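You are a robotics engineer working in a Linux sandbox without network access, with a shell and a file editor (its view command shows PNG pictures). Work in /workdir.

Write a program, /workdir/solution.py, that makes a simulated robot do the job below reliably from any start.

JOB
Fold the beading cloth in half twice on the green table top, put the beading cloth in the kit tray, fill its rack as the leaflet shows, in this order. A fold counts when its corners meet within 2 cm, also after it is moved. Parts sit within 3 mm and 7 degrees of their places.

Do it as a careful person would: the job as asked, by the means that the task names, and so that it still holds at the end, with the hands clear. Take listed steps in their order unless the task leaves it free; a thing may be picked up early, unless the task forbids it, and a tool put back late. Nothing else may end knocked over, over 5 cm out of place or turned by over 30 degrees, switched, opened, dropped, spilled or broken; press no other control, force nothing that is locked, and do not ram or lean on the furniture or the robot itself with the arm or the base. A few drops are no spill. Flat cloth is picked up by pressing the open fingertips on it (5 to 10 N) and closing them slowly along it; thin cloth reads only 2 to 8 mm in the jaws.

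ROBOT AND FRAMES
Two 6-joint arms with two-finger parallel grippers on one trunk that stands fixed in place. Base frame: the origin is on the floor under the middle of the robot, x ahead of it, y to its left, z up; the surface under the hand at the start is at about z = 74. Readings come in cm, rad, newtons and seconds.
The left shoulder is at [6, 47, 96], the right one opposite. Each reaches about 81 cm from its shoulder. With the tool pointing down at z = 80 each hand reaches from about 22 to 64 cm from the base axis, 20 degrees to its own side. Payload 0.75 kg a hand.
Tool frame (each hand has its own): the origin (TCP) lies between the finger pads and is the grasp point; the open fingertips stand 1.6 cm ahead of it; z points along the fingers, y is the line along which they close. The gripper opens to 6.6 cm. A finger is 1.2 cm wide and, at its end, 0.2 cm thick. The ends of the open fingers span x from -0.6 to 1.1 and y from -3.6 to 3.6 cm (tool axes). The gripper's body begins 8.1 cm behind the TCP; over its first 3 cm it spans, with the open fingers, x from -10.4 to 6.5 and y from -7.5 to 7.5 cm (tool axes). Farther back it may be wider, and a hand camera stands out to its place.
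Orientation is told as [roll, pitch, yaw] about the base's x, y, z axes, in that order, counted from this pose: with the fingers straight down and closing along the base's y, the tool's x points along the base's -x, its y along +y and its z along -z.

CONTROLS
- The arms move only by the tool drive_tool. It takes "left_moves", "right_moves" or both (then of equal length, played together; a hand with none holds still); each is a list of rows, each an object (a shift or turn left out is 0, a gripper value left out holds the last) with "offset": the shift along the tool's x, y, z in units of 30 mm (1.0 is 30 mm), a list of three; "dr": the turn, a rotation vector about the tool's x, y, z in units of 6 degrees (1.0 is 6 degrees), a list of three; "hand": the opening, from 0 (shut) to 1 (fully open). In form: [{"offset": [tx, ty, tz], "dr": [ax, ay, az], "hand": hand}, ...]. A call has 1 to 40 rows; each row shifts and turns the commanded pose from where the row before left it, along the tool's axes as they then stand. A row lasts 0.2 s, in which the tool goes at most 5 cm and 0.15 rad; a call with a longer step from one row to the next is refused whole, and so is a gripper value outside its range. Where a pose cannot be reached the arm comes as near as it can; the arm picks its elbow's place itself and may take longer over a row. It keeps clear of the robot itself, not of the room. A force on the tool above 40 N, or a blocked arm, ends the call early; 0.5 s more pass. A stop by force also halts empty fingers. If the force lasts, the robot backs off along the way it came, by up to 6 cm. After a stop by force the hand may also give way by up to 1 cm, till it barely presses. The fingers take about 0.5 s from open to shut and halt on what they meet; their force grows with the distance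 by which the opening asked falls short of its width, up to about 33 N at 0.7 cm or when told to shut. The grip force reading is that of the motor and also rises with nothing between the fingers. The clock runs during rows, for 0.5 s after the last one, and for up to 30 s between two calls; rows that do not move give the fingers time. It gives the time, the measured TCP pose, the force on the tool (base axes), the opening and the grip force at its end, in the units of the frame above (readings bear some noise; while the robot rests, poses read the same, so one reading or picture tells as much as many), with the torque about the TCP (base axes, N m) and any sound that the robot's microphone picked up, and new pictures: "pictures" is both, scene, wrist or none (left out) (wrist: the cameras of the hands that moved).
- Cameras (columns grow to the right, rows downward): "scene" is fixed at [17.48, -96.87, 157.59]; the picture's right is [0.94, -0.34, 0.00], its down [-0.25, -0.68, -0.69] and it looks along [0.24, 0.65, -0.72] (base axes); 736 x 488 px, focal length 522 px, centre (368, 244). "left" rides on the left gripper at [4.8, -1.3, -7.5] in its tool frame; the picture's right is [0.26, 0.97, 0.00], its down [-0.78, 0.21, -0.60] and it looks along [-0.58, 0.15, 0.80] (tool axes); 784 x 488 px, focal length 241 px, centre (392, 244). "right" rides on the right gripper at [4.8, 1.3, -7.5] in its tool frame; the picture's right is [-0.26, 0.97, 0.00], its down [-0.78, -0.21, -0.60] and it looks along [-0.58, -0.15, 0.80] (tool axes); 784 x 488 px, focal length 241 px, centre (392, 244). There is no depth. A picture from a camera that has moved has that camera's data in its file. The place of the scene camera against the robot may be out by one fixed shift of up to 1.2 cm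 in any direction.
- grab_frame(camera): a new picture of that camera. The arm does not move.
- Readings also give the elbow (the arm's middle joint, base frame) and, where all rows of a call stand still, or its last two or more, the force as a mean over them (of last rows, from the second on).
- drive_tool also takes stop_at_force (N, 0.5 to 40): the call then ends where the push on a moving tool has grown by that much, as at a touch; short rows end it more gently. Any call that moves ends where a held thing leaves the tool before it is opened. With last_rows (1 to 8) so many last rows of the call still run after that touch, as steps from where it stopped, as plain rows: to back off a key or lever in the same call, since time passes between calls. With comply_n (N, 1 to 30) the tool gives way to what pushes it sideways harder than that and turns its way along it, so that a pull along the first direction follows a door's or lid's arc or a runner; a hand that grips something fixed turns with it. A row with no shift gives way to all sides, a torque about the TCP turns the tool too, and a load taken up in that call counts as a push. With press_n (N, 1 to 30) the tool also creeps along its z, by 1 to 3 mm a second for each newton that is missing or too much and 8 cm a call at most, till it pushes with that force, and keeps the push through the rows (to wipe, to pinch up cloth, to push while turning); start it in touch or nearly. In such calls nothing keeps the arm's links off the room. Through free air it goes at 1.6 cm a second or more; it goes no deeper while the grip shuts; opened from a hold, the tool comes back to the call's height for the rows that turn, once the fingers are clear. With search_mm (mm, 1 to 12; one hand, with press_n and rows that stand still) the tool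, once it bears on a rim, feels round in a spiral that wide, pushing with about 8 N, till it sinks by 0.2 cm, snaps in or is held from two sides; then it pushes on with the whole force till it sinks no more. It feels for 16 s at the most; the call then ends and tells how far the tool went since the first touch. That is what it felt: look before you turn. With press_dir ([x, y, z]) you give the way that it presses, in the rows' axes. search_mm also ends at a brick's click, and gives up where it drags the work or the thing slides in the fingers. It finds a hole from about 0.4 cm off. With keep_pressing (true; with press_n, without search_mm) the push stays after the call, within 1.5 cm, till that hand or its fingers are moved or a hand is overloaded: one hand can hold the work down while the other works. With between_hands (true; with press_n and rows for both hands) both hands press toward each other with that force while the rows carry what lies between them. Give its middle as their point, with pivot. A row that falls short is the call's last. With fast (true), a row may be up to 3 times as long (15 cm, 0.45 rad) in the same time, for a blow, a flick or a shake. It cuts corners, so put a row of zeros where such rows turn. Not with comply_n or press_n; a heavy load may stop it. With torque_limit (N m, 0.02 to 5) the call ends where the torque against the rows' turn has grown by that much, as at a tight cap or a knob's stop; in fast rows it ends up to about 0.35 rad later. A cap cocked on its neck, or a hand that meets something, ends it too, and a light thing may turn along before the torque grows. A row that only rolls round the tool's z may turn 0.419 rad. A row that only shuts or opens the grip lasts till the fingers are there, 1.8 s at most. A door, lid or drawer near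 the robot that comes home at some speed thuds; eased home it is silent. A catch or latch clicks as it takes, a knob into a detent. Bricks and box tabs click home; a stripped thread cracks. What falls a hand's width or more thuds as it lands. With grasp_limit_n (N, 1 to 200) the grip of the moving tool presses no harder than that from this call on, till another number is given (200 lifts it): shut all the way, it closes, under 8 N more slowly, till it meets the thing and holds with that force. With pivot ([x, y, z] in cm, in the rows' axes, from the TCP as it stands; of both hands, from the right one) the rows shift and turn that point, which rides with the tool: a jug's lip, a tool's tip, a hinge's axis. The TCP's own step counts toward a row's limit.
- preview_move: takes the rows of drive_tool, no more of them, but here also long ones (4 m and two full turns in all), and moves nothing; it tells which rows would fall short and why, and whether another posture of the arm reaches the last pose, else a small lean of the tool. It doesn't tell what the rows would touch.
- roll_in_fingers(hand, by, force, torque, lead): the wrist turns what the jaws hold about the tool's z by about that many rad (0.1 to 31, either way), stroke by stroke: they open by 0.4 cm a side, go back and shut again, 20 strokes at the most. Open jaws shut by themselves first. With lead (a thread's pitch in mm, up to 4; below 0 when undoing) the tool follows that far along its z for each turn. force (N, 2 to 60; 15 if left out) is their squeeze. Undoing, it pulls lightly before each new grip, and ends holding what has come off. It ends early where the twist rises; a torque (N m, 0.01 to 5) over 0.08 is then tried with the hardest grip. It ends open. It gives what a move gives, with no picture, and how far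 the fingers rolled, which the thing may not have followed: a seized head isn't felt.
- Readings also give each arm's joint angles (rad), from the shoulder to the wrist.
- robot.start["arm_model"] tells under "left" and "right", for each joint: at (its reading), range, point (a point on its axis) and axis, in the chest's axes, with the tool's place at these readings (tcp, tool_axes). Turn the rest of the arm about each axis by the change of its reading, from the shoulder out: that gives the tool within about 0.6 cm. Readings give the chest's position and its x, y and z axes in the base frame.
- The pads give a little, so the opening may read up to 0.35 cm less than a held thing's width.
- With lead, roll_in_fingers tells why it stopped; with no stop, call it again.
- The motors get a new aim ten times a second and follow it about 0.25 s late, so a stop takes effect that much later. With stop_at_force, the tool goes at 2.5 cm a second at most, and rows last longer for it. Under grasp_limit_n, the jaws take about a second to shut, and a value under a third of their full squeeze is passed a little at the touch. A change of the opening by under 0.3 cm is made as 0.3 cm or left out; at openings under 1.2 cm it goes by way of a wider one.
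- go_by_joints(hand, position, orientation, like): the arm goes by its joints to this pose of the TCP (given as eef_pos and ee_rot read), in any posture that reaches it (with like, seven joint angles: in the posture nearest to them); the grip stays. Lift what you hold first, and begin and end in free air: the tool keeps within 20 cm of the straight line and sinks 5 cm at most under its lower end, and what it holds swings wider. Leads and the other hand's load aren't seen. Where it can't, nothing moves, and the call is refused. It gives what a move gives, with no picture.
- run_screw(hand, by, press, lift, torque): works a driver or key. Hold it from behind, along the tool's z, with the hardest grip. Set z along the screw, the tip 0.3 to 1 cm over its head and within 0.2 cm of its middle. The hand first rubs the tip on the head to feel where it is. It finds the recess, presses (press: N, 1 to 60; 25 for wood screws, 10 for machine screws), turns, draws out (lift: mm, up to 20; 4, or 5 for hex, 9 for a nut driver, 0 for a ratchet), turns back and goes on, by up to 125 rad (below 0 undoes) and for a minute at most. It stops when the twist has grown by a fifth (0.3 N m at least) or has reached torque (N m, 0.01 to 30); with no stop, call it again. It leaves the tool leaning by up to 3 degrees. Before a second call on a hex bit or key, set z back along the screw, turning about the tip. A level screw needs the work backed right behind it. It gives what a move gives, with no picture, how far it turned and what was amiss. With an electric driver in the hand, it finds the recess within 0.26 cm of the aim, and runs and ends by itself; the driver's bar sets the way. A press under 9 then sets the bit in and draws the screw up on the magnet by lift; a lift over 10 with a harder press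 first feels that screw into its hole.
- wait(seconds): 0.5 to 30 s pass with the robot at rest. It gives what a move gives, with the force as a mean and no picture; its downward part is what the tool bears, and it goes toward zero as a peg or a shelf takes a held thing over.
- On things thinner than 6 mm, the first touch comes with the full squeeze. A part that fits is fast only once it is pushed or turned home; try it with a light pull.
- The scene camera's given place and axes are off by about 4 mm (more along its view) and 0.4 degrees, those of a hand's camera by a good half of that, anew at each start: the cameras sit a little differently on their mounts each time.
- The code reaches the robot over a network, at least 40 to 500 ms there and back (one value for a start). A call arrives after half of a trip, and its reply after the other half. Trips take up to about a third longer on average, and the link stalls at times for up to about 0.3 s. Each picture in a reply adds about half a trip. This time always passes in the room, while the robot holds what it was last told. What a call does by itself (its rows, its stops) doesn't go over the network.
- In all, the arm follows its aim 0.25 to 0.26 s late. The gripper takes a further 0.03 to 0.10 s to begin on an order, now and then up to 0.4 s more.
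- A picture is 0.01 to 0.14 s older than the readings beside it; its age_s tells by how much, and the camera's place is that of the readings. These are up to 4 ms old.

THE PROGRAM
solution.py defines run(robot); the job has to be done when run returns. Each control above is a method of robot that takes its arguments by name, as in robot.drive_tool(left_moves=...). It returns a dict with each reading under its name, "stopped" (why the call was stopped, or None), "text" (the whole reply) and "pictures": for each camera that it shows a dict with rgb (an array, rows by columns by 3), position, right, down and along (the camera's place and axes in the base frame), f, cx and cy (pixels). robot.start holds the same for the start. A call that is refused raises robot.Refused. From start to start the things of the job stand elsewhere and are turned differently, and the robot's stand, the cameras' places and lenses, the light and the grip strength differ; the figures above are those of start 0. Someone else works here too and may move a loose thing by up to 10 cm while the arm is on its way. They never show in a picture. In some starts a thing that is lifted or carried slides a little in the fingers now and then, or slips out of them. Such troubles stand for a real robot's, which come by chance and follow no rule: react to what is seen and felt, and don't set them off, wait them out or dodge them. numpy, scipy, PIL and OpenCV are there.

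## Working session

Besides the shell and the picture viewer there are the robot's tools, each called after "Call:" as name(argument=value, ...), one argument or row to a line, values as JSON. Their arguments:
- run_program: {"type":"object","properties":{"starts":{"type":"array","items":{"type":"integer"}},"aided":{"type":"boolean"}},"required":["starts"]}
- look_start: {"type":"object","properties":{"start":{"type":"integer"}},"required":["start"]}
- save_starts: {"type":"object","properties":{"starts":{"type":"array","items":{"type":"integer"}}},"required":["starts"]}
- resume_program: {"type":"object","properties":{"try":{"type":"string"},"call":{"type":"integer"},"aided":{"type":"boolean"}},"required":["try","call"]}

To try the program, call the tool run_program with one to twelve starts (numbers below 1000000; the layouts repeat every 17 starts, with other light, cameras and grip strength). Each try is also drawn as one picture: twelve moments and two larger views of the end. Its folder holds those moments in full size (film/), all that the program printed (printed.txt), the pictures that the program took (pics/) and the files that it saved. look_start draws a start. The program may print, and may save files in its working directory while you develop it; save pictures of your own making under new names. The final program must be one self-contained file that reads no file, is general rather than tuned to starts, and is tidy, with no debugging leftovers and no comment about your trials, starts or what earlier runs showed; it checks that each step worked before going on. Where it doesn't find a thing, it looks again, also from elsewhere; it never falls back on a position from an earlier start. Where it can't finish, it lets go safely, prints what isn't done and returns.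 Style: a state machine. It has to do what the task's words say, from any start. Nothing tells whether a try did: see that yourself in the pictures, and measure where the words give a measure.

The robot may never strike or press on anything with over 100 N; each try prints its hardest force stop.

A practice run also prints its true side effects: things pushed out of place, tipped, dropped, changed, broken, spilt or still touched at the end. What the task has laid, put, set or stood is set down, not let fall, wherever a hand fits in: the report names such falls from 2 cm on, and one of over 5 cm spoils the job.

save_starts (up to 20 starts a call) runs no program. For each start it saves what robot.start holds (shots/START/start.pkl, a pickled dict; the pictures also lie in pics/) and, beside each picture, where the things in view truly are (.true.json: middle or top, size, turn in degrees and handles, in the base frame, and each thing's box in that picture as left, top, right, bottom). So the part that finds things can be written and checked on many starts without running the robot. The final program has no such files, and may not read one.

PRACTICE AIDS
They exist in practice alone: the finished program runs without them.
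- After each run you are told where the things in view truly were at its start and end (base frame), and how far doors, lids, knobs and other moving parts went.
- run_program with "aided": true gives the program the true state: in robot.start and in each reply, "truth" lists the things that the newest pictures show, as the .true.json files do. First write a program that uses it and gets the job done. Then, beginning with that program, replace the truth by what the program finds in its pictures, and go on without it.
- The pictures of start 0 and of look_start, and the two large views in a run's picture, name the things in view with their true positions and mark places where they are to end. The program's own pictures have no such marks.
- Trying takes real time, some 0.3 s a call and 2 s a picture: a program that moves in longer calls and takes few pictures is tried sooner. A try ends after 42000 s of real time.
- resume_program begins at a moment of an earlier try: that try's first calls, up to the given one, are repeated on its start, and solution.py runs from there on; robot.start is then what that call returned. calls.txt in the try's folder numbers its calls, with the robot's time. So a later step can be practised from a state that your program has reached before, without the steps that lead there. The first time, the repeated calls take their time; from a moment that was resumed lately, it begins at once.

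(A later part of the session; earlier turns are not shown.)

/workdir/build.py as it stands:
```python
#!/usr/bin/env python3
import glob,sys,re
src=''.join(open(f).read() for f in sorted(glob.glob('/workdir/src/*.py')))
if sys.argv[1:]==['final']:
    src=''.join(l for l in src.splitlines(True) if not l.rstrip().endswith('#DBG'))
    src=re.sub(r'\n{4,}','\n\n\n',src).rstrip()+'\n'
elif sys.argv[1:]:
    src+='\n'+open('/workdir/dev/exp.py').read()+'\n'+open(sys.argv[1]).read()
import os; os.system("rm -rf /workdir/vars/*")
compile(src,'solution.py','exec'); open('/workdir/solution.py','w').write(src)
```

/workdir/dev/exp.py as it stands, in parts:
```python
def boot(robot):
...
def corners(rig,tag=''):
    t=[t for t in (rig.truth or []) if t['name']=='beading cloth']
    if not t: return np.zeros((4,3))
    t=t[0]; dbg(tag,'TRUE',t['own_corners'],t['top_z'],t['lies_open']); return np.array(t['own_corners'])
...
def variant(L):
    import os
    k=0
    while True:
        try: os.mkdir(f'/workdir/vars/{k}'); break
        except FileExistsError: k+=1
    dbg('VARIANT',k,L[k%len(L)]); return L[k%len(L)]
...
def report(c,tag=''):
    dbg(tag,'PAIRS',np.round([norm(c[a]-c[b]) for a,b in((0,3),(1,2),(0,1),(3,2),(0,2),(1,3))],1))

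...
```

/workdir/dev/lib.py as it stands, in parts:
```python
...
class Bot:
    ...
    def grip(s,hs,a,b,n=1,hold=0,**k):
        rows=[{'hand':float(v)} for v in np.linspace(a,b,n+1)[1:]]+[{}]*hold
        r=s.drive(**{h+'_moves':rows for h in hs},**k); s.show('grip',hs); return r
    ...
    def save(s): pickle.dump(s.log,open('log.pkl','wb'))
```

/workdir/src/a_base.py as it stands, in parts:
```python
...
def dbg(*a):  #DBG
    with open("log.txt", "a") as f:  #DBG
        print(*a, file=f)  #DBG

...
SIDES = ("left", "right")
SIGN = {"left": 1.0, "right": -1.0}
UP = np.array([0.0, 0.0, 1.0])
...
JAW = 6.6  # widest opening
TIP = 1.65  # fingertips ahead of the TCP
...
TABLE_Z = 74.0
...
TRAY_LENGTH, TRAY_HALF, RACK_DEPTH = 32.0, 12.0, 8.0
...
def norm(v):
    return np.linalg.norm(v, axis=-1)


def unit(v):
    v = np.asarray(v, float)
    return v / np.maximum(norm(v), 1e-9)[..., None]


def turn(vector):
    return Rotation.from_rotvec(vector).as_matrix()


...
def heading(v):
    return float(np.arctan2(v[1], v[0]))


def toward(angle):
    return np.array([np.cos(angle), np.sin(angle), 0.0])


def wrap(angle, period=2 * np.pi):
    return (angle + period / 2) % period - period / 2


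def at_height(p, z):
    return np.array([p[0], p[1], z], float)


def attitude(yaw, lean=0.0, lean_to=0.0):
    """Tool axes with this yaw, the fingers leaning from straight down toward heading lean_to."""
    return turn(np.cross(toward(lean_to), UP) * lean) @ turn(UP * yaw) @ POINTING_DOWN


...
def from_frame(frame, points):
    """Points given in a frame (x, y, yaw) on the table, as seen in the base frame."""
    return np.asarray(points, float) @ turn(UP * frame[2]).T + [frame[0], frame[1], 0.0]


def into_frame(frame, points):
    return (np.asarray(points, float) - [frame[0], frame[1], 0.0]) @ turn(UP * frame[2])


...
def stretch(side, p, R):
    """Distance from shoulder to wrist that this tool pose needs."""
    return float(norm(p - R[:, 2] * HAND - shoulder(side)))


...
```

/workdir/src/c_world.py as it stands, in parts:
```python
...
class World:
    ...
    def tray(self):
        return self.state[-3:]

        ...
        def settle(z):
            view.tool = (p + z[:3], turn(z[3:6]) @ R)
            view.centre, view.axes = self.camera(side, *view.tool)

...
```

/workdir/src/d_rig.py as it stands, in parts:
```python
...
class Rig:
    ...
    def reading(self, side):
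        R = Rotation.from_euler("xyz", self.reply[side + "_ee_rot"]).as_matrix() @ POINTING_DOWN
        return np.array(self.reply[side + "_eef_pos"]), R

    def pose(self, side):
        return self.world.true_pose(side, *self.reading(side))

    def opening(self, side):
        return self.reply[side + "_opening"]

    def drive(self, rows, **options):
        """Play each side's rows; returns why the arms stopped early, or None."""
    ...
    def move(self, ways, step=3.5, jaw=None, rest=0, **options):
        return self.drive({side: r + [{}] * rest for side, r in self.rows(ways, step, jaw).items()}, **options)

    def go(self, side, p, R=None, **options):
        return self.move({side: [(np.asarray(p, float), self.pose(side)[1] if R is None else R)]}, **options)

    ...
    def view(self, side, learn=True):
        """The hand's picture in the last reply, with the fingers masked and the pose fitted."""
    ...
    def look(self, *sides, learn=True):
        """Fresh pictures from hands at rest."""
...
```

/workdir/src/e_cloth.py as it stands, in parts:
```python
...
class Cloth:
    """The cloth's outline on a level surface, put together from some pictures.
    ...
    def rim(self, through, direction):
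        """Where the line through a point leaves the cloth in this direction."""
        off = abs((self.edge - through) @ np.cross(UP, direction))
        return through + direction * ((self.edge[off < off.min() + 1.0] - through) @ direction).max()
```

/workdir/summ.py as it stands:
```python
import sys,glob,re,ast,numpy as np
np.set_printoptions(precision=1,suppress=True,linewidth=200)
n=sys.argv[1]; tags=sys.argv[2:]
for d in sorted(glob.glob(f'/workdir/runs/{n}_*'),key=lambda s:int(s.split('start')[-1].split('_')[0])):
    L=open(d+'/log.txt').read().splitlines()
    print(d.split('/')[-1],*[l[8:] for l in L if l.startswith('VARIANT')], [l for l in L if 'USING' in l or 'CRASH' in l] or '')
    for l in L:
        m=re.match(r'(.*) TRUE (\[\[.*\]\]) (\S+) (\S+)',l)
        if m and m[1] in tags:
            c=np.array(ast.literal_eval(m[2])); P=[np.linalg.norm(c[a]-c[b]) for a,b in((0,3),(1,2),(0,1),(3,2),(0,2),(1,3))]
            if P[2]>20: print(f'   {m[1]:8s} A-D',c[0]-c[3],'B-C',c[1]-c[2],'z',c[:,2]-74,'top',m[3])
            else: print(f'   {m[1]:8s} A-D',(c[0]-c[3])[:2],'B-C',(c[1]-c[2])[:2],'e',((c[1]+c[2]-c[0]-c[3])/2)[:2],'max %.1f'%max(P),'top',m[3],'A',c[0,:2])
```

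```bash
cd /workdir; python3 summ.py 019 FOLD2 pinch3 END
```

```text
019_start17 9 (1.3, 3.2, 1.0) 
   FOLD2    A-D [-1.   0.1] B-C [ 3. 12.] e [-0.8 -7.6] max 13.9 top 78.8 A [26.   1.5]
   pinch3   A-D [-1.   0.1] B-C [ 4.4 12.5] e [-0.3 -7.6] max 14.1 top 79.0 A [26.1  0.9]
   END      A-D [-0.8  0.1] B-C [ 5.7 11.8] e [-1.3 -7.5] max 14.1 top 79.2 A [ 42.4 -24.1]
019_start18 11 (2.8, 3.2, 1.0) 
   FOLD2    A-D [-3.6 -4.5] B-C [7.7 7.8] e [  0.3 -12.4] max 19.3 top 79.1 A [27.7  3.4]
   pinch3   A-D [-3.7 -4.4] B-C [7.1 8.2] e [  0.3 -12.9] max 19.9 top 77.9 A [27.9  3.4]
   END      A-D [-2.7 -4.9] B-C [6.8 8. ] e [  2.1 -12.7] max 19.3 top 79.2 A [ 41.  -29.4]
019_start19 2 (2.8, 4.2, 1.6) 
   FOLD2    A-D [-5.4 -5.4] B-C [-6.3 17. ] e [  4.2 -12.9] max 24.6 top 78.4 A [27.1  3.3]
   pinch3   A-D [-5.3 -5.6] B-C [-5.6 17.5] e [  4.2 -12.9] max 24.9 top 78.4 A [26.9  2.7]
   END      A-D [-5.2 -5.6] B-C [-6.1 17.6] e [  4.4 -13.1] max 25.2 top 78.3 A [26.9  2.6]
019_start20 5 (2.8, 3.2, 1.0) 
   FOLD2    A-D [-3.1  2.   0.9] B-C [0.1 0.2 0.2] z [1.  0.3 0.1 0.1] top 75.7
   pinch3   A-D [-3.1  1.9  1. ] B-C [ 1.5 -0.1  0.2] z [1.1 0.3 0.1 0.1] top 76.6
   END      A-D [-4.1 -4. ] B-C [ 4.2 -6.5] e [ -1.7 -18.5] max 23.9 top 78.4 A [ 43.3 -16.6]
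019_start21 8 (2.8, 4.2, 1.6) 
   FOLD2    A-D [-5.  -6.3] B-C [10.3  6. ] e [ -2.  -10.7] max 19.4 top 78.8 A [26.4  0.7]
   pinch3   A-D [-5.  -6.4] B-C [9.6 6.1] e [ -1.8 -10.8] max 19.4 top 79.5 A [26.3  0.4]
   END      A-D [-3.2 -6.5] B-C [2.6 7.9] e [ 0.6 -9.4] max 16.8 top 79.1 A [ 41.8 -27.3]
019_start22 10 (2.0, 3.2, 1.0) 
   FOLD2    A-D [-0.6  0.8] B-C [-0.2  0.2] e [-0.  -0.4] max 1.1 top 77.5 A [28.   2.1]
   pinch3   A-D [-0.6  0.8] B-C [0.4 1.8] e [-0.3 -1.2] max 2.6 top 78.8 A [27.7  1.6]
   END      A-D [-0.6  0.8] B-C [0.8 2.8] e [-0.5 -1.6] max 3.5 top 77.9 A [ 39.8 -29.1]
019_start23 1 (2.0, 4.2, 1.6) 
   FOLD2    A-D [-0.4  0.5] B-C [-0.3  0.6] e [0.6 0.8] max 1.4 top 77.9 A [30.7  3.2]
   pinch3   A-D [-0.4  0.5] B-C [-0.3  0.8] e [0.5 0.8] max 1.5 top 77.8 A [29.9  2.1]
   END      A-D [-0.5 -0.1] B-C [0.3 1.9] e [ 0.4 -1.1] max 2.2 top 77.9 A [ 46.5 -22.2]
019_start25 6 (1.3, 4.2, 1.6) 
   FOLD2    A-D [-0.4  0.7] B-C [-0.6  0.8] e [1.3 0.8] max 2.1 top 77.7 A [25.8  1.2]
   pinch3   A-D [-0.5  0.8] B-C [-0.9  0.9] e [1.2 0.8] max 2.1 top 77.8 A [25.1  0.1]
   END      A-D [-0.3  0.7] B-C [-1.2  2.1] e [ 1.8 -0.5] max 3.3 top 78.5 A [ 42.1 -25.7]
019_start26 7 (2.0, 4.2, 1.6) 
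   FOLD2    A-D [-0.4  0.6] B-C [-0.3  0.7] e [0.7 0. ] max 1.4 top 77.4 A [26.9  2.4]
   pinch3   A-D [-0.4  0.6] B-C [-0.2  0.7] e [0.6 0. ] max 1.2 top 77.9 A [27.   2.4]
   END      A-D [-0.6  0. ] B-C [0.2 2.1] e [ 0.1 -1.3] max 2.5 top 77.6 A [ 39.3 -28.8]
019_start27 0 (1.3, 4.2, 1.6) 
   FOLD2    A-D [-0.2  0.9] B-C [-0.2  1. ] e [-0.1  0.9] max 1.9 top 76.6 A [33.   8.1]
   pinch3   A-D [-0.3  1. ] B-C [-0.2  1.9] e [-0.4  0. ] max 1.9 top 77.4 A [32.5  8. ]
   END      A-D [-0.6  0. ] B-C [0.  2.2] e [-0.4 -1.6] max 2.9 top 77.2 A [ 44.3 -19. ]
019_start29 4 (2.0, 3.2, 1.0) 
   FOLD2    A-D [-24.7  12.5   0. ] B-C [-1.   2.2  0.4] z [0.1 0.8 0.4 0.1] top 75.9
   pinch3   A-D [-24.3  12.9   0. ] B-C [-1.1  2.2  0.4] z [0.1 0.7 0.3 0.1] top 75.9
   END      A-D [-24.5  12.5   0. ] B-C [-1.   2.2  0.5] z [0.1 0.7 0.2 0.1] top 75.8
019_start30 3 (1.3, 3.2, 1.0) 
   FOLD2    A-D [-2.7  1.5] B-C [ 1.7 -2.8] e [ 0.8 -2.9] max 5.9 top 77.4 A [26.7 10.4]
   pinch3   A-D [-2.7  1.4] B-C [ 2.  -2.5] e [ 0.8 -3.5] max 6.3 top 77.9 A [26.5  9.8]
   END      A-D [-1.   0.3] B-C [ 1.7 -2.9] e [ 0.4 -5.3] max 7.1 top 78.5 A [ 43.6 -15.4]
```

```bash
cd /workdir; python3 summ.py 019 "f1 hang" FOLD1 | cut -c1-120; for d in runs/019_*; do echo $(basename $d) $(grep -B1 -E "^pinch[123]" $d/log.txt | grep -oE " o[0-9.]+ g[0-9.]+" | tr -d '\n') $(grep -E "^ +\[" $d/log.txt | grep -vE "(pictures|press_dir|comply_n|g[0-9.]+) ?$" | cut -c1-10,90-220); done
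```

```text
019_start17 9 (1.3, 3.2, 1.0) 
   f1 hang  A-D [-0.2  0.9 -0.1] B-C [-0.2  0.9  0. ] z [2.4 2.4 2.4 2.5] top 92.2
   FOLD1    A-D [-0.4  0.9  0.2] B-C [-0.6  0.8  0.1] z [0.3 0.2 0.1 0.1] top 75.6
019_start18 11 (2.8, 3.2, 1.0) 
   f1 hang  A-D [-0.3  1.1 -0.1] B-C [-0.4  1.   0. ] z [2.2 2.4 2.4 2.3] top 92.2
   FOLD1    A-D [-0.4  0.8  0.2] B-C [-0.5  0.9  0.1] z [0.3 0.2 0.1 0.1] top 75.5
019_start19 2 (2.8, 4.2, 1.6) 
   f1 hang  A-D [ 0.   1.  -0.1] B-C [-0.3  0.9  0. ] z [2.5 2.3 2.3 2.6] top 92.2
   FOLD1    A-D [-0.6  1.   0.1] B-C [-0.6  0.8  0.1] z [0.2 0.2 0.1 0.1] top 75.6
019_start20 5 (2.8, 3.2, 1.0) 
   f1 hang  A-D [0.  0.9 0. ] B-C [-0.3  0.8  0. ] z [2.6 3.7 3.7 2.6] top 93.5
   FOLD1    A-D [-3.1  2.1  0.4] B-C [-0.6  0.8  0.1] z [0.5 0.2 0.1 0.1] top 75.7
019_start21 8 (2.8, 4.2, 1.6) 
   f1 hang  A-D [-0.2  1.   0. ] B-C [-0.3  0.9  0. ] z [2.3 2.4 2.4 2.3] top 92.3
   FOLD1    A-D [-0.2  0.9  0.1] B-C [-0.3  0.8  0.2] z [0.2 0.3 0.1 0.1] top 75.5
019_start22 10 (2.0, 3.2, 1.0) 
   f1 hang  A-D [-0.9  0.9 -0.3] B-C [-0.4  0.8 -0.2] z [4.4 2.2 2.4 4.7] top 94.1
   FOLD1    A-D [-0.6  0.9  0.1] B-C [-0.4  0.8  0.1] z [0.2 0.2 0.1 0.1] top 75.5
019_start23 1 (2.0, 4.2, 1.6) 
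   f1 hang  A-D [ 0.   0.9 -0.2] B-C [-0.9  0.8  0. ] z [3.9 4.  4.  4.1] top 93.8
   FOLD1    A-D [-0.2  0.9  0.1] B-C [-0.3  0.8  0.1] z [0.2 0.2 0.1 0.1] top 75.6
019_start25 6 (1.3, 4.2, 1.6) 
   f1 hang  A-D [0.2 1.  0. ] B-C [-0.3  0.9  0. ] z [2.4 2.4 2.4 2.4] top 92.3
   FOLD1    A-D [-0.3  0.9  0.1] B-C [-0.4  0.9  0.1] z [0.2 0.2 0.1 0.1] top 75.5
019_start26 7 (2.0, 4.2, 1.6) 
   f1 hang  A-D [ 0.   1.  -0.1] B-C [-0.4  0.9  0.1] z [2.5 2.6 2.5 2.6] top 92.4
   FOLD1    A-D [-0.4  0.8  0.2] B-C [-0.3  0.8  0.1] z [0.3 0.2 0.1 0.1] top 75.5
019_start27 0 (1.3, 4.2, 1.6) 
   f1 hang  A-D [-0.2  1.  -0.2] B-C [ 0.   0.9 -0.1] z [3.8 3.6 3.7 4. ] top 93.5
   FOLD1    A-D [-0.2  0.9  0.1] B-C [-0.3  0.9  0.2] z [0.2 0.3 0.1 0.1] top 75.5
019_start29 4 (2.0, 3.2, 1.0) 
   f1 hang  A-D [-22.9  15.2   0. ] B-C [ 1.9  1.8 -1.3] z [0.1 3.4 4.7 0.1] top 92.2
   FOLD1    A-D [-24.8  12.2   0. ] B-C [-0.8  1.1  2.4] z [0.1 2.5 0.1 0.1] top 79.5
019_start30 3 (1.3, 3.2, 1.0) 
   f1 hang  A-D [-0.2  1.  -0.1] B-C [-0.3  1.   0. ] z [2.3 2.  2.  2.4] top 92.1
   FOLD1    A-D [-2.4  2.9  0.6] B-C [-0.3  1.   0.2] z [0.7 0.3 0.1 0.1] top 75.6
019_start17 o0.26 g11.6 o0.27 g12.8 o0.38 g5.2 o0.3 g5.3
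019_start18 o0.21 g33.0 o0.29 g7.0 o0.29 g7.1 o0.31 g8.9
019_start19 o0.29 g6.3 o0.29 g6.0 o0.32 g6.7 o0.13 g0.1
019_start20 o0.28 g7.8 o0.28 g8.3 o0.22 g5.4 o0.18 g33.0 [22] t55ped in row 3 (right hand): the held thing left the tool; the commanded pose is now the measured one
019_start21 o0.28 g7.8 o0.28 g9.2 o0.38 g6.4 o0.33 g6.0
019_start22 o0.31 g3.6 o0.31 g5.0 o0.99 g24.2 o0.37 g24.4
019_start23 o0.26 g6.7 o0.29 g5.7 o0.79 g30.3 o0.72 g26.7
019_start25 o0.22 g33.1 o0.22 g32.6 o0.33 g20.0 o0.89 g33.3
019_start26 o0.27 g8.7 o0.3 g4.6 o0.42 g8.1 o0.75 g22.2
019_start27 o0.29 g6.3 o0.22 g33.2 o0.35 g12.4 o0.31 g32.1
019_start29 o0.07 g1.6 o0.3 g5.3 o0.48 g33.4 o0.0 g2.4
019_start30 o0.27 g7.3 o0.29 g8.6 o0.22 g33.4 o0.2 g33.7
```

```bash
cd /workdir; python3 summ.py 019 pinch3 carry over END | grep -A4 -E "start(23|25|26|27)" | cut -c1-120; python3 - <<'E'
import glob
from PIL import Image
W=Image.new('RGB',(1560,300*4))
for i,s in enumerate((23,26)):
    S=[x[:-10] for x in sorted(glob.glob(f'runs/019_start{s}/pics/*_scene.png'))][-5:]
    for k,f in enumerate([S[0],S[2],S[3],S[4]]):
        W.paste(Image.open(f+'_scene.png').crop((220,130,480,330)).resize((390,300),Image.LANCZOS),(k*390,i*600))
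        W.paste(Image.open(f+'_right.png').crop((100,0,620,400)).resize((390,300),Image.LANCZOS),(k*390,i*600+300))
W.save('v/a.png')
E
```

```text
019_start23 1 (2.0, 4.2, 1.6) 
   pinch3   A-D [-0.4  0.5] B-C [-0.3  0.8] e [0.5 0.8] max 1.5 top 77.8 A [29.9  2.1]
   carry    A-D [-0.6  0.3] B-C [-0.6  1.2] e [0.5 0.2] max 1.3 top 83.0 A [ 42.6 -11.7]
   over     A-D [-0.5 -0.1] B-C [0.2 1.8] e [ 0.5 -1.1] max 2.2 top 78.1 A [ 46.5 -22.2]
   END      A-D [-0.5 -0.1] B-C [0.3 1.9] e [ 0.4 -1.1] max 2.2 top 77.9 A [ 46.5 -22.2]
019_start25 6 (1.3, 4.2, 1.6) 
   pinch3   A-D [-0.5  0.8] B-C [-0.9  0.9] e [1.2 0.8] max 2.1 top 77.8 A [25.1  0.1]
   carry    A-D [-0.6  0.6] B-C [-1.7  1.4] e [1.6 0.5] max 2.9 top 82.9 A [ 37.4 -15.2]
   over     A-D [-0.3  0.7] B-C [-1.2  2.1] e [ 1.8 -0.5] max 3.3 top 78.8 A [ 42.1 -25.7]
   END      A-D [-0.3  0.7] B-C [-1.2  2.1] e [ 1.8 -0.5] max 3.3 top 78.5 A [ 42.1 -25.7]
019_start26 7 (2.0, 4.2, 1.6) 
   pinch3   A-D [-0.4  0.6] B-C [-0.2  0.7] e [0.6 0. ] max 1.2 top 77.9 A [27.   2.4]
   carry    A-D [-0.7  0.4] B-C [-0.6  1.5] e [ 0.8 -0.6] max 2.2 top 83.4 A [ 36.8 -16.6]
   over     A-D [-0.6  0. ] B-C [0.2 2.1] e [ 0.1 -1.4] max 2.6 top 79.0 A [ 39.3 -28.8]
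   END      A-D [-0.6  0. ] B-C [0.2 2.1] e [ 0.1 -1.3] max 2.5 top 77.6 A [ 39.3 -28.8]
019_start27 0 (1.3, 4.2, 1.6) 
   pinch3   A-D [-0.3  1. ] B-C [-0.2  1.9] e [-0.4  0. ] max 1.9 top 77.4 A [32.5  8. ]
   carry    A-D [-0.6  0.6] B-C [-1.2  1.8] e [-0.  -1.1] max 2.5 top 83.5 A [42.  -7.2]
   over     A-D [-0.6 -0.1] B-C [-0.2  2.2] e [-0.4 -1.7] max 2.9 top 79.6 A [ 44.3 -19.1]
   END      A-D [-0.6  0. ] B-C [0.  2.2] e [-0.4 -1.6] max 2.9 top 77.2 A [ 44.3 -19. ]
```

View /workdir/v/a.png

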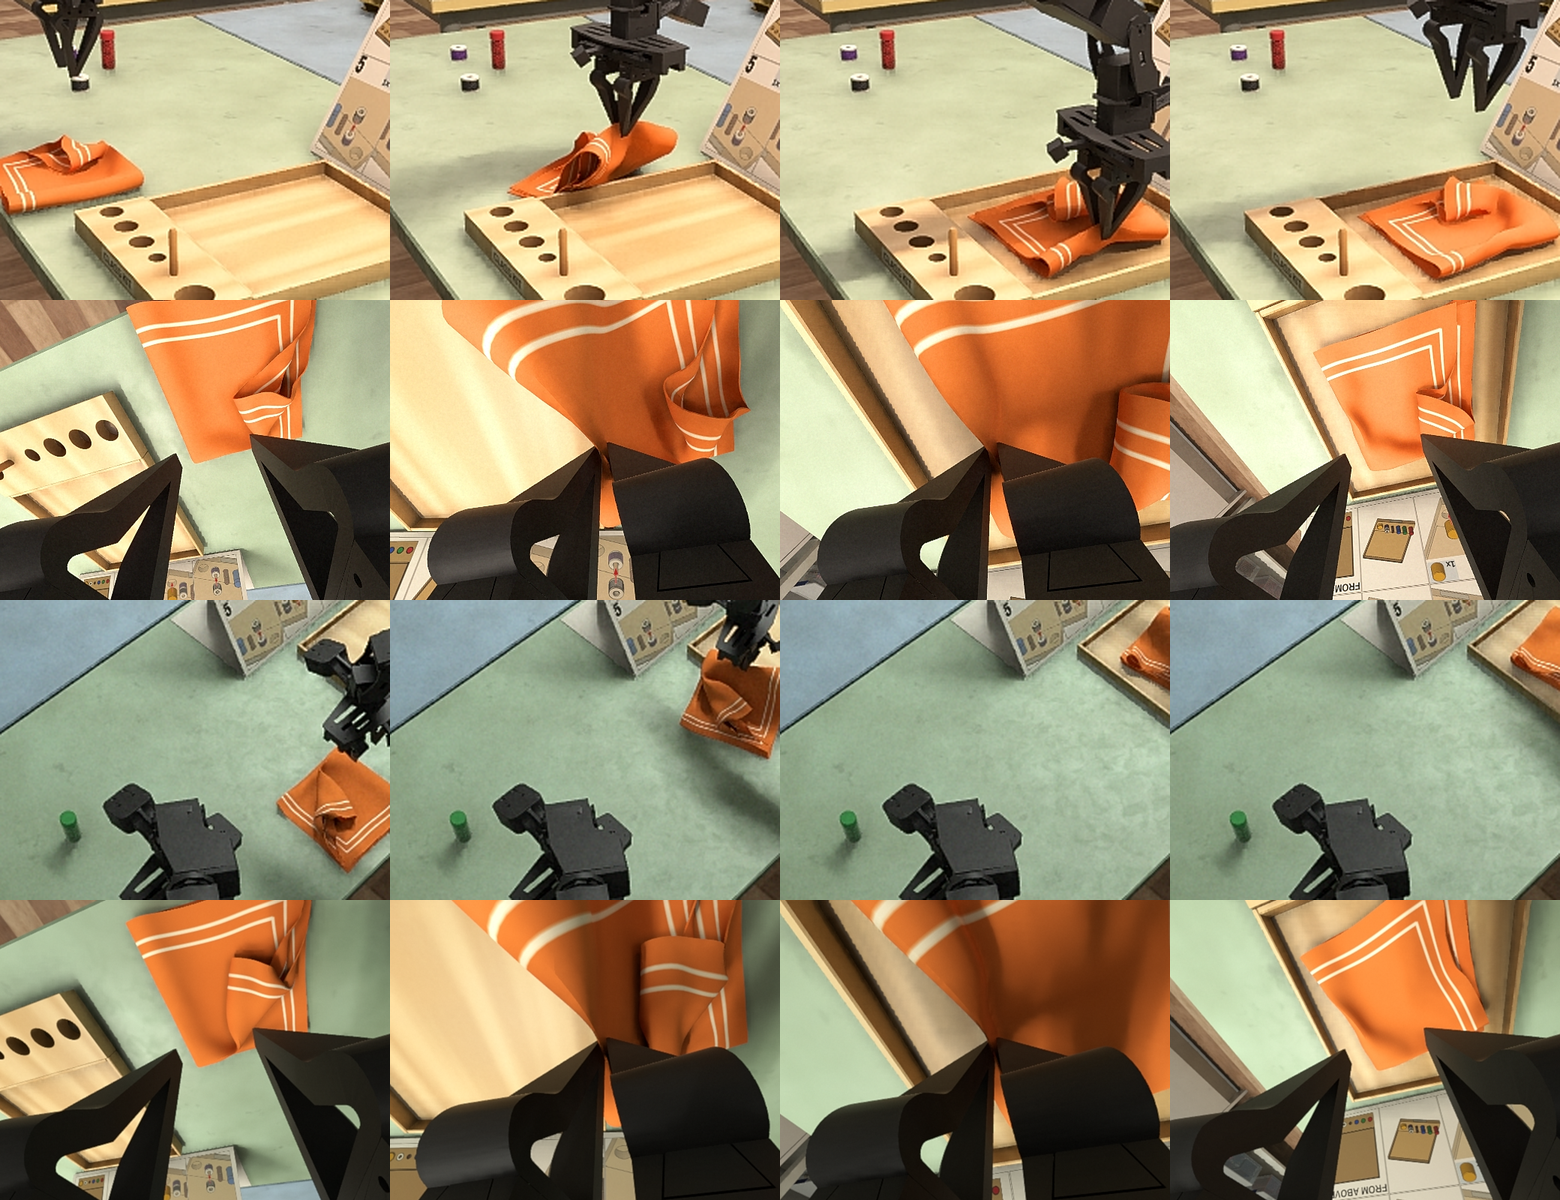

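```bash
cd /workdir
for s in 20 30 21; do echo == $s; grep -B2 -A3 "f1 hang" runs/019_start$s/log.txt | cut -c1-170; grep FOLD1 runs/019_start$s/log.txt; done; python3 - <<'E'
import glob
from PIL import Image
W=Image.new('RGB',(1500,800))
for i,s in enumerate((20,30,21)):
    S=[x[:-10] for x in sorted(glob.glob(f'runs/019_start{s}/pics/*_scene.png'))]
    W.paste(Image.open(S[2]+'_left.png').crop((300,40,500,200)).resize((500,400),Image.LANCZOS),(i*500,0))
    W.paste(Image.open(S[3]+'_left.png').crop((200,0,650,360)).resize((500,400),Image.LANCZOS),(i*500,400))
W.save('v/a.png')
E
```

```text
== 20
  [10] t22.2 w91 n3 l [42.25 11.37 77.56] -1.92 F-4.9 T-0.02 o0.27 g7.6 r [ 45.4  -18.02  77.41] 2.16 F-5.5 T0.06 o0.27 g8.1 pictures 
  [11] t27.3 w130 n21 l [24.    9.95 92.57] -0.37 F2.5 T-0.01 o0.27 g7.4 r [ 24.48 -18.97  93.68] -1.88 F2.2 T-0.04 o0.27 g8.1 pictures 
f1 hang TRUE [[24.9, 11.9, 76.6], [24.3, -20.4, 77.7], [24.6, -21.2, 77.7], [24.9, 11.0, 76.6]] 93.5 0.11
SPAN 28.80709091648405 28.921674795571885 [23.99  9.96 90.92] [ 24.53 -18.94  92.03]
  [12] t32.1 w168 n19 l [43.06  9.98 76.49] -0.64 F2.7 T-0.07 o0.27 g7.8 r [ 43.05 -18.86  76.78] 0.67 F2.0 T0.06 o0.28 g8.4 
SPAN 28.80709091648405 28.864320404580734
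FOLD1 TRUE [[28.9, 12.1, 74.5], [29.4, -19.9, 74.2], [30.0, -20.7, 74.1], [32.0, 10.0, 74.1]] 75.7 0.53
== 30
  [11] t25.6 w104 n3 l [43.58 24.24 77.84] -1.85 F-4.7 T-0.10 o0.25 g7.0 r [47.14 -5.3  77.39] -2.14 F-3.5 T0.03 o0.27 g8.0 pictures 
  [12] t30.8 w150 n21 l [24.13 18.31 92.32] 0.21 F2.9 T0.04 o0.25 g7.1 r [ 24.22 -10.6   92.09] 0.01 F2.7 T-0.07 o0.27 g8.0 pictures 
f1 hang TRUE [[24.8, 21.1, 76.3], [22.8, -11.2, 76.0], [23.1, -12.2, 76.0], [25.0, 20.1, 76.4]] 92.1 0.12
SPAN 28.72162316021787 28.878612954015626 [24.14 18.32 90.67] [ 24.22 -10.56  90.44]
  [13] t35.7 w190 n18 l [42.76 18.22 76.59] -1.05 F2.5 T-0.04 o0.25 g7.2 r [ 43.13 -10.81  76.88] 0.68 F2.0 T0.07 o0.27 g8.7 
SPAN 28.72162316021787 29.006696810467627
FOLD1 TRUE [[29.2, 20.9, 74.7], [29.1, -11.2, 74.3], [29.4, -12.2, 74.1], [31.6, 18.0, 74.1]] 75.6 0.54
== 21
  [11] t22.8 w94 n3 l [42.76 13.9  77.65] -1.98 F-4.6 T-0.12 o0.28 g7.1 r [ 44.71 -15.83  77.58] 1.50 F-5.1 T0.02 o0.28 g8.5 pictures 
  [12] t27.3 w130 n19 l [23.85 10.27 92.33] -0.04 F3.3 T0.07 o0.28 g7.8 r [ 24.09 -19.07  92.35] -0.22 F2.2 T0.00 o0.28 g8.6 pictures 
f1 hang TRUE [[24.9, 12.4, 76.3], [22.1, -19.8, 76.4], [22.4, -20.7, 76.4], [25.1, 11.4, 76.3]] 92.3 0.11
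SPAN 28.95876997456165 29.353546629916956 [23.85 10.27 90.68] [ 24.09 -19.08  90.7 ]
  [13] t31.6 w164 n18 l [43.09 10.07 76.57] -0.74 F3.0 T-0.04 o0.28 g7.9 r [ 43.12 -19.05  76.61] 0.69 F1.4 T0.05 o0.28 g8.4 
SPAN 28.95876997456165 29.141401743362135
FOLD1 TRUE [[29.0, 12.8, 74.2], [28.6, -19.6, 74.3], [28.9, -20.4, 74.1], [29.2, 11.9, 74.1]] 75.5 0.53
```

View /workdir/v/a.png

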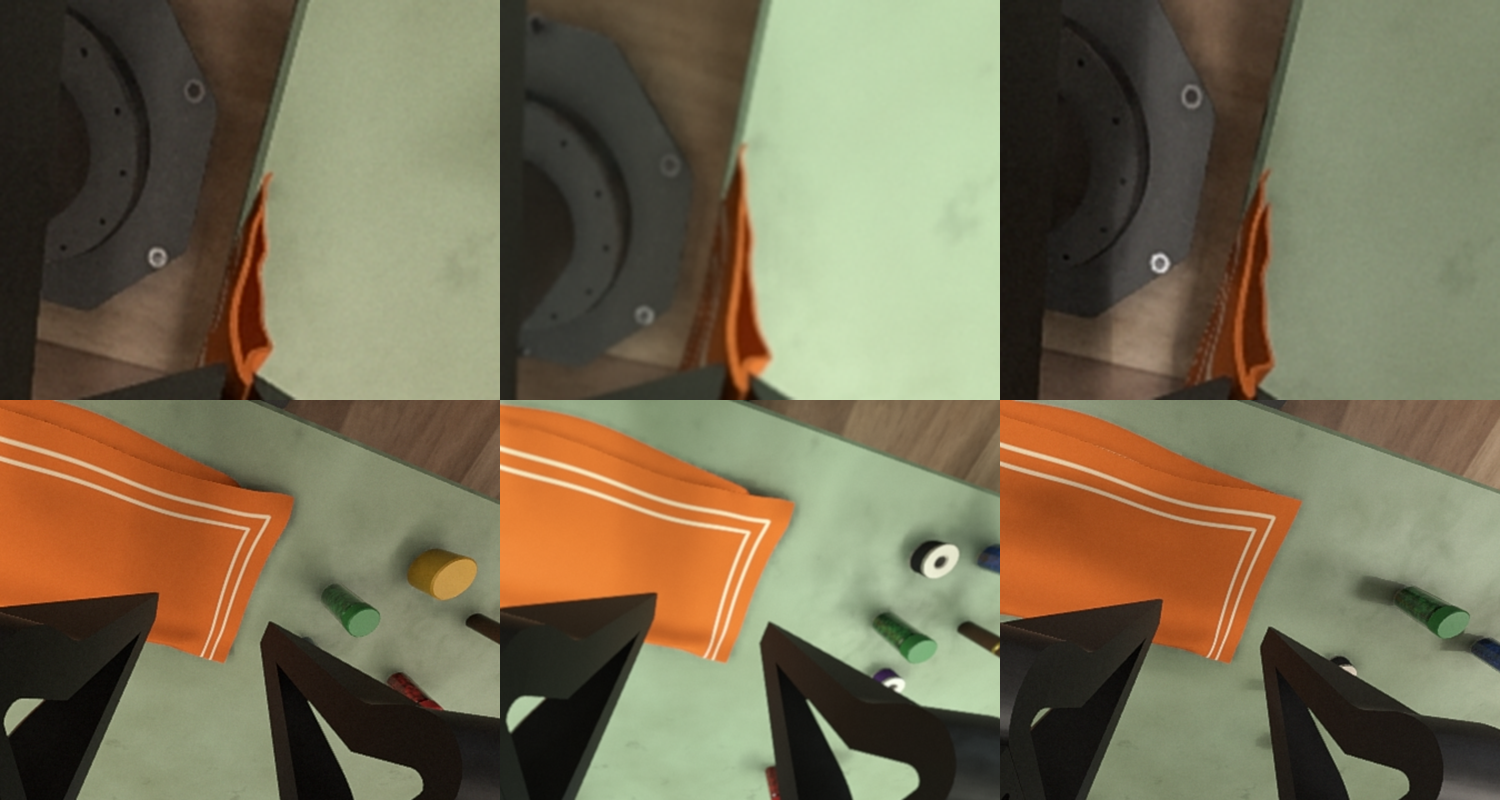

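```bash
cd /workdir; cat > e13.py <<'E'
X=np.array([1.,0,0]); Y=np.array([0,1.,0])
LAY=((5.5,9.6),(9,5.8),(12,2.8),(14.5,1.4))
LET=((15.4,1.4,1.5),(16.6,1.8,3),(17.4,3,4.2),(17.4,8,4.2))
def reaching(side, tip, R, axis, most=57.5):
    for angle in np.radians(np.arange(0, 61, 2)):
        poses = [(tip - Q[:, 2] * TIP, Q) for Q in (turn(axis * s * angle) @ R for s in (1, -1))]
        best = min(poses, key=lambda pose: stretch(side, *pose))
        if stretch(side, *best) < most: break
    return best
def tip(rig,h):
    p,R=rig.pose(h); return p+R[:,2]*TIP
def gather(rig,G,op,force,lev=6,comply=True,shift=0,least=0.15):
    rig.settle({h:(p+UP*0.9,R) for h,(p,R) in G.items()},within=0.25,tries=3)
    dn=np.mean([R.T@-UP for _,R in G.values()],axis=0).tolist()
    rig.drive({h:[{}]*5 for h in G},press_n=force,press_dir=dn)
    if lev: rig.drive({h:[{}]*lev for h in G},press_n=force+2,comply_n=1,press_dir=dn)
    for _ in range(6):
        if not rig.drive({h:[{'hand':float(w)/JAW,'dr':[0,0,0.1*(-1)**i],'offset':[0,shift/27*(i<9),0]} for i,w in enumerate(np.r_[np.linspace(rig.opening(h),1.15,10)[1:],0,0,0,0])] for h in G},press_n=force,press_dir=dn,pictures='both',**(dict(comply_n=1) if comply else {})): break
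    dbg('GRIP',[rig.opening(h) for h in G])
    if min(rig.opening(h) for h in G)>=least: return True
    rig.drive({h:[{'hand':float(w)/JAW,'offset':[0,-shift/15,0]} for w in np.linspace(1.5,op,5)] for h in G})
    rig.move({h:[(p+UP*8,R)] for h,(p,R) in G.items()}); return False
def aim(rig,M,R0,inset,z,op):
    for _ in range(3):
        r=unit(M['left']-M['right']); d=np.cross(r,UP); yaw=heading(r)
        rig.move({h:[reaching(h,at_height(M[h],TABLE_Z+12),turn(UP*yaw)@R0[h],d,58)] for h in SIDES},jaw=op,rest=1)
        old=dict(M); ok=True
        for h,v in zip(SIDES,rig.look(*SIDES)):
            c=Cloth([v],(old['left']+old['right'])/2,span=28,z=z[h]); a,b=np.argsort(-SIGN[h]*c.corners@r)[:2]
            m=(c.corners[a]+c.corners[b])/2; o=np.cross(UP,unit(c.corners[b]-c.corners[a])); o*=np.sign(o@r)*SIGN[h]
            M[h]=c.rim(m-o*4,o)-o*inset[h]; dbg('own',h,c.corners[[a,b],:2].ravel(),c.sure[[a,b]],M[h]); ok&=c.sure[[a,b]].all() and norm(M[h]-old[h])<2.5
        if ok: break
    r=unit(M['left']-M['right']); d=np.cross(r,UP)
    return {h:reaching(h,at_height(M[h],z[h]+0.1),turn(UP*heading(r))@R0[h],d,58.5) for h in SIDES}
def fold1(rig):
    W=rig.world; cl=Cloth(rig.vs,at_height(W.table,0)+[-8,0,0]); corners(rig)
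    M={h:cl.rim(cl.centre,SIGN[h]*cl.left)-SIGN[h]*cl.left*1.8 for h in SIDES}
    for _ in range(3):
        G=aim(rig,M,{'left':attitude(-np.pi),'right':attitude(0)},dict(left=1.3,right=1.6),dict(left=74.1,right=74.1),4.2)
        if gather(rig,G,4.2,6,comply=False): break
    lo=W.tray[1]+TRAY_HALF+17.5; yc=min(-4.5,cl.centre[1]) if lo<-4.5 else max(lo,-2)
    edge=from_frame(W.table,[-30,into_frame(W.table,[25,yc,0])[1],0])[0]; hem=np.array([max(29.0,edge+2),yc,TABLE_Z]); d=X
    x0=max(21.0,edge-3.5); over=x0<edge-2.5; s0=x0-hem[0]
    T={h:at_height(tip(rig,h),TABLE_Z) for h in G}; C=(T['left']+T['right'])/2; r=unit(T['left']-T['right']); half=norm(T['left']-C)-0.2
    tw=turn(UP*wrap(heading(d)+np.pi/2-heading(r),np.pi)); r2=tw@r
    up=lambda h,z: reaching(h,C+SIGN[h]*half*r+UP*z,G[h][1],r,58)
    at=lambda h,s,z,*w: (*reaching(h,hem+d*s+SIGN[h]*half*r2+UP*z,tw@G[h][1],r2),*w)
    rig.move({h:[up(h,12),up(h,20),at(h,s0,20),at(h,s0,20),at(h,s0,20),at(h,s0,17),at(h,s0,12.5 if over else 15.6)] for h in G},step=2.8,rest=2,pictures='both'); corners(rig,'f1 hang'); dbg('OVER',over,edge,tip(rig,'left'),tip(rig,'right'))
    for h in G: rig.aim[h]=rig.reading(h)
    rig.move({h:[at(h,*a) for a in ((2,12.2 if over else 13.0),)+LAY] for h in G},step=1.8,rest=1)
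    rig.move({h:[at(h,*a) for a in LET] for h in G},step=1.2)
    rig.move({h:[(hem+[10,14*SIGN[h],14],attitude(-SIGN[h]*0.8)),(hem+[5,10.5*SIGN[h],19],attitude(0))] for h in SIDES},jaw=4.2,rest=2,pictures='both')
    report(corners(rig,'FOLD1')); return hem
def fold2(rig,hem,inset=2.0,gx=8.45,gy=3.5):
    W=rig.world; vs={h:rig.view(h) for h in SIDES}; c=Cloth(vs.values(),hem+X*8,span=26,z=74.3); dbg('own',c.corners[:,:2].ravel(),c.sure)
    ey=unit(c.corners[0]-c.corners[1]); ex=np.cross(ey,UP); R=attitude(heading(ex)); v=vs['right']
    for k in range(4):
        cr=Cloth([v],hem+X*8,span=26,z=74.3); B=cr.corners[1]; dbg('ownB',B,cr.sure)
        P=cr.rim(B+ex*8.0+ey*5,-ey)+ey*inset
        rig.move({'left':[(np.array([33,28,96.]),attitude(0))],'right':[(P+UP*6,R)]})
        if gather(rig,{'right':(at_height(P,TABLE_Z+0.3+TIP),R)},4.2,8,least=0.6*(k<3)): break
        rig.go('right',P+ey*3-ex*2+UP*16,R,rest=2,pictures='both'); v=rig.view('right'); corners(rig,'again2')
    corners(rig,'pinch2')
    T=at_height(tip(rig,'right'),TABLE_Z); yL=max(W.tray[1]+TRAY_HALF+16,-3.0); s=max(0,T[1]+28.2-yL)
    at=lambda O,a,z,*w: (*reaching('right',O+ey*a+UP*z,R,ex),*w)
    rig.move({'right':[at(T,1.5,6),at(T,5-s/2,11),at(T,7-s,12),at(T,12-s,13)]},step=2,rest=2,pictures='both'); tr=corners(rig,'top2')
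    c=Cloth([rig.view('right')],hem+X*8,span=26,z=74.3); F=c.corners[np.argmax(c.corners@(X*0.3+Y))]; dbg('ownF',c.corners[:,:2].ravel(),c.sure)
    Gl=at_height(c.rim(F-ex*gx-ey*5,ey)-ey*gy,TABLE_Z)
    rig.move({'right':[at(Gl,-8,9)]},step=2,rest=1); rig.aim['right']=rig.reading('right')
    rig.move({'right':[at(Gl,-2,3.6),at(Gl,0,1.8)]},step=1.5,rest=1); dbg('TIP',tip(rig,'right'),Gl)
    rig.move({'right':[at(Gl,1,1.8,1.5),at(Gl,2.5,2.0,3.5),at(Gl,5,2.6,4.5),at(Gl,5,8,4.5)]},step=1.2)
    rig.move({'right':[at(Gl+ex*1,-6,15,4.2)]},rest=2,pictures='both'); report(corners(rig,'FOLD2')); rig.view('right')
    if [t for t in rig.truth if t['name']=='beading cloth'][0]['top_z']>76.8:
        S=Gl+ex*5.0
        rig.move({'right':[at(S,-7,7,0),at(S,-7,2.6,0)]},step=2.5,rest=1); rig.aim['right']=rig.reading('right')
        rig.move({'right':[at(S,0,2.4),at(S,6,2.2),at(S,7,6),at(Gl+ex*1,-6,15,4.2)]},step=2,rest=2,pictures='both'); report(corners(rig,'STROKED'))
    return Gl
def carry(rig,Gl,V):
    W=rig.world; tx,ty=toward(W.tray[2]),toward(W.tray[2]+np.pi/2); ty0=W.tray[2]
    for k in range(3):
        c=Cloth([rig.view('right')],Gl,span=22,z=74.8); dbg('ownQ',c.corners[:,:2].ravel(),c.sure,c.size,c.area); ex,ey=c.ahead,c.left; y0=0
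        if V=='a': op,P,kw=5.0,c.rim(c.centre-ex*1.5,ey)-ey*2.2,dict(force=7,shift=-1.8,least=0.6,lev=6,comply=False)
        if V=='b': op,P,kw=4.2,c.rim(c.centre,-ey)+ey*4.6,dict(force=13,least=1.1,comply=False)
        if V=='c': op,P,kw=4.2,c.rim(c.centre,-ey)+ey*1.3,dict(force=9,least=0.9,comply=False,lev=0); y0=np.pi/2
        R=attitude(heading(ex)+y0); kw['least']*=k<2
        rig.move({'right':[(P+UP*7,R)]},jaw=op)
        if gather(rig,{'right':(at_height(P,TABLE_Z+0.9+TIP),R)},op,**kw): break
        rig.go('right',c.centre+UP*16,attitude(0),rest=2,pictures='both'); report(corners(rig,'again3'))
    report(corners(rig,'pinch3')); T=at_height(tip(rig,'right'),TABLE_Z)
    w=lambda p,z,a,*o:(p+UP*(z+TIP),attitude(a+y0),*o)
    if V=='a':
        E=from_frame(W.tray,[18.5,3.7,TABLE_Z]); a=heading(ex)
        rig.move({'right':[w(T-ey*1,6,a),w(T-ey*4,13,a),w(T-ey*6,18,a),w(E+ty*6,18,ty0),w(E-ty*19,18,ty0),w(E-ty*19,14,ty0)]},step=3,rest=2,pictures='both'); report(corners(rig,'carry')); rig.aim['right']=rig.reading('right')
        rig.move({'right':[w(E-ty*11,12.5,ty0),w(E-ty*6,9,ty0),w(E-ty*2,4.5,ty0),w(E,2.2,ty0)]},step=1.8,rest=2,pictures='both'); report(corners(rig,'over'))
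        rig.move({'right':[w(E+ty*0.3,2.2,ty0,2.2),w(E+ty*1.7,2.4,ty0,5),w(E+ty*1.7,7,ty0,5)]},step=1.3)
    else:
        E=from_frame(W.tray,[20,-8.2+(4.6 if V=='b' else 1.3),TABLE_Z]); K=E+ty*17+tx*0.5; a=np.clip(wrap(heading(K-T)+np.pi/2),-0.6,0.6)
        rig.move({'right':[w(T,4,heading(ex)),w(T+(K-T)*0.4,8,a*0.6),w(K,8,a*0.4)]},step=2,rest=1,pictures='both'); report(corners(rig,'carry'))
        rig.move({'right':[w(E+ty*10,7,ty0),w(E+ty*4,5,ty0)]},step=2,rest=1); rig.aim['right']=rig.reading('right')
        rig.move({'right':[w(E,2.4,ty0)]},step=1.5,rest=1,pictures='both'); report(corners(rig,'over'))
        rig.move({'right':[w(E,2.2,ty0,2.2),w(E,2.4,ty0,4.5),w(E,7,ty0,4.5)]},step=1.3)
    rig.move({'right':[w(from_frame(W.tray,[18,-2,TABLE_Z]),16,-y0,4.2)]},rest=2,pictures='both'); t=corners(rig,'END'); report(t); rig.view('right'); dbg('INTRAY',into_frame(W.tray,t)[:,:2].ravel())
def main(robot):
    V=variant('abc')
    rig=boot(robot); hem=fold1(rig); Gl=fold2(rig,hem); carry(rig,Gl,V)
E
./build.py e13.py; cat > g.sh <<'E'
for d in runs/$1_*; do echo $(basename $d) $(grep -hE "^GRIP" $d/log.txt | cut -c6- | tr -d '\n') $(grep -E "^ +\[" $d/log.txt | grep -E "ped|block|force" | cut -c1-8,100-200); done
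E
chmod +x g.sh
```

```text
(no output)
```

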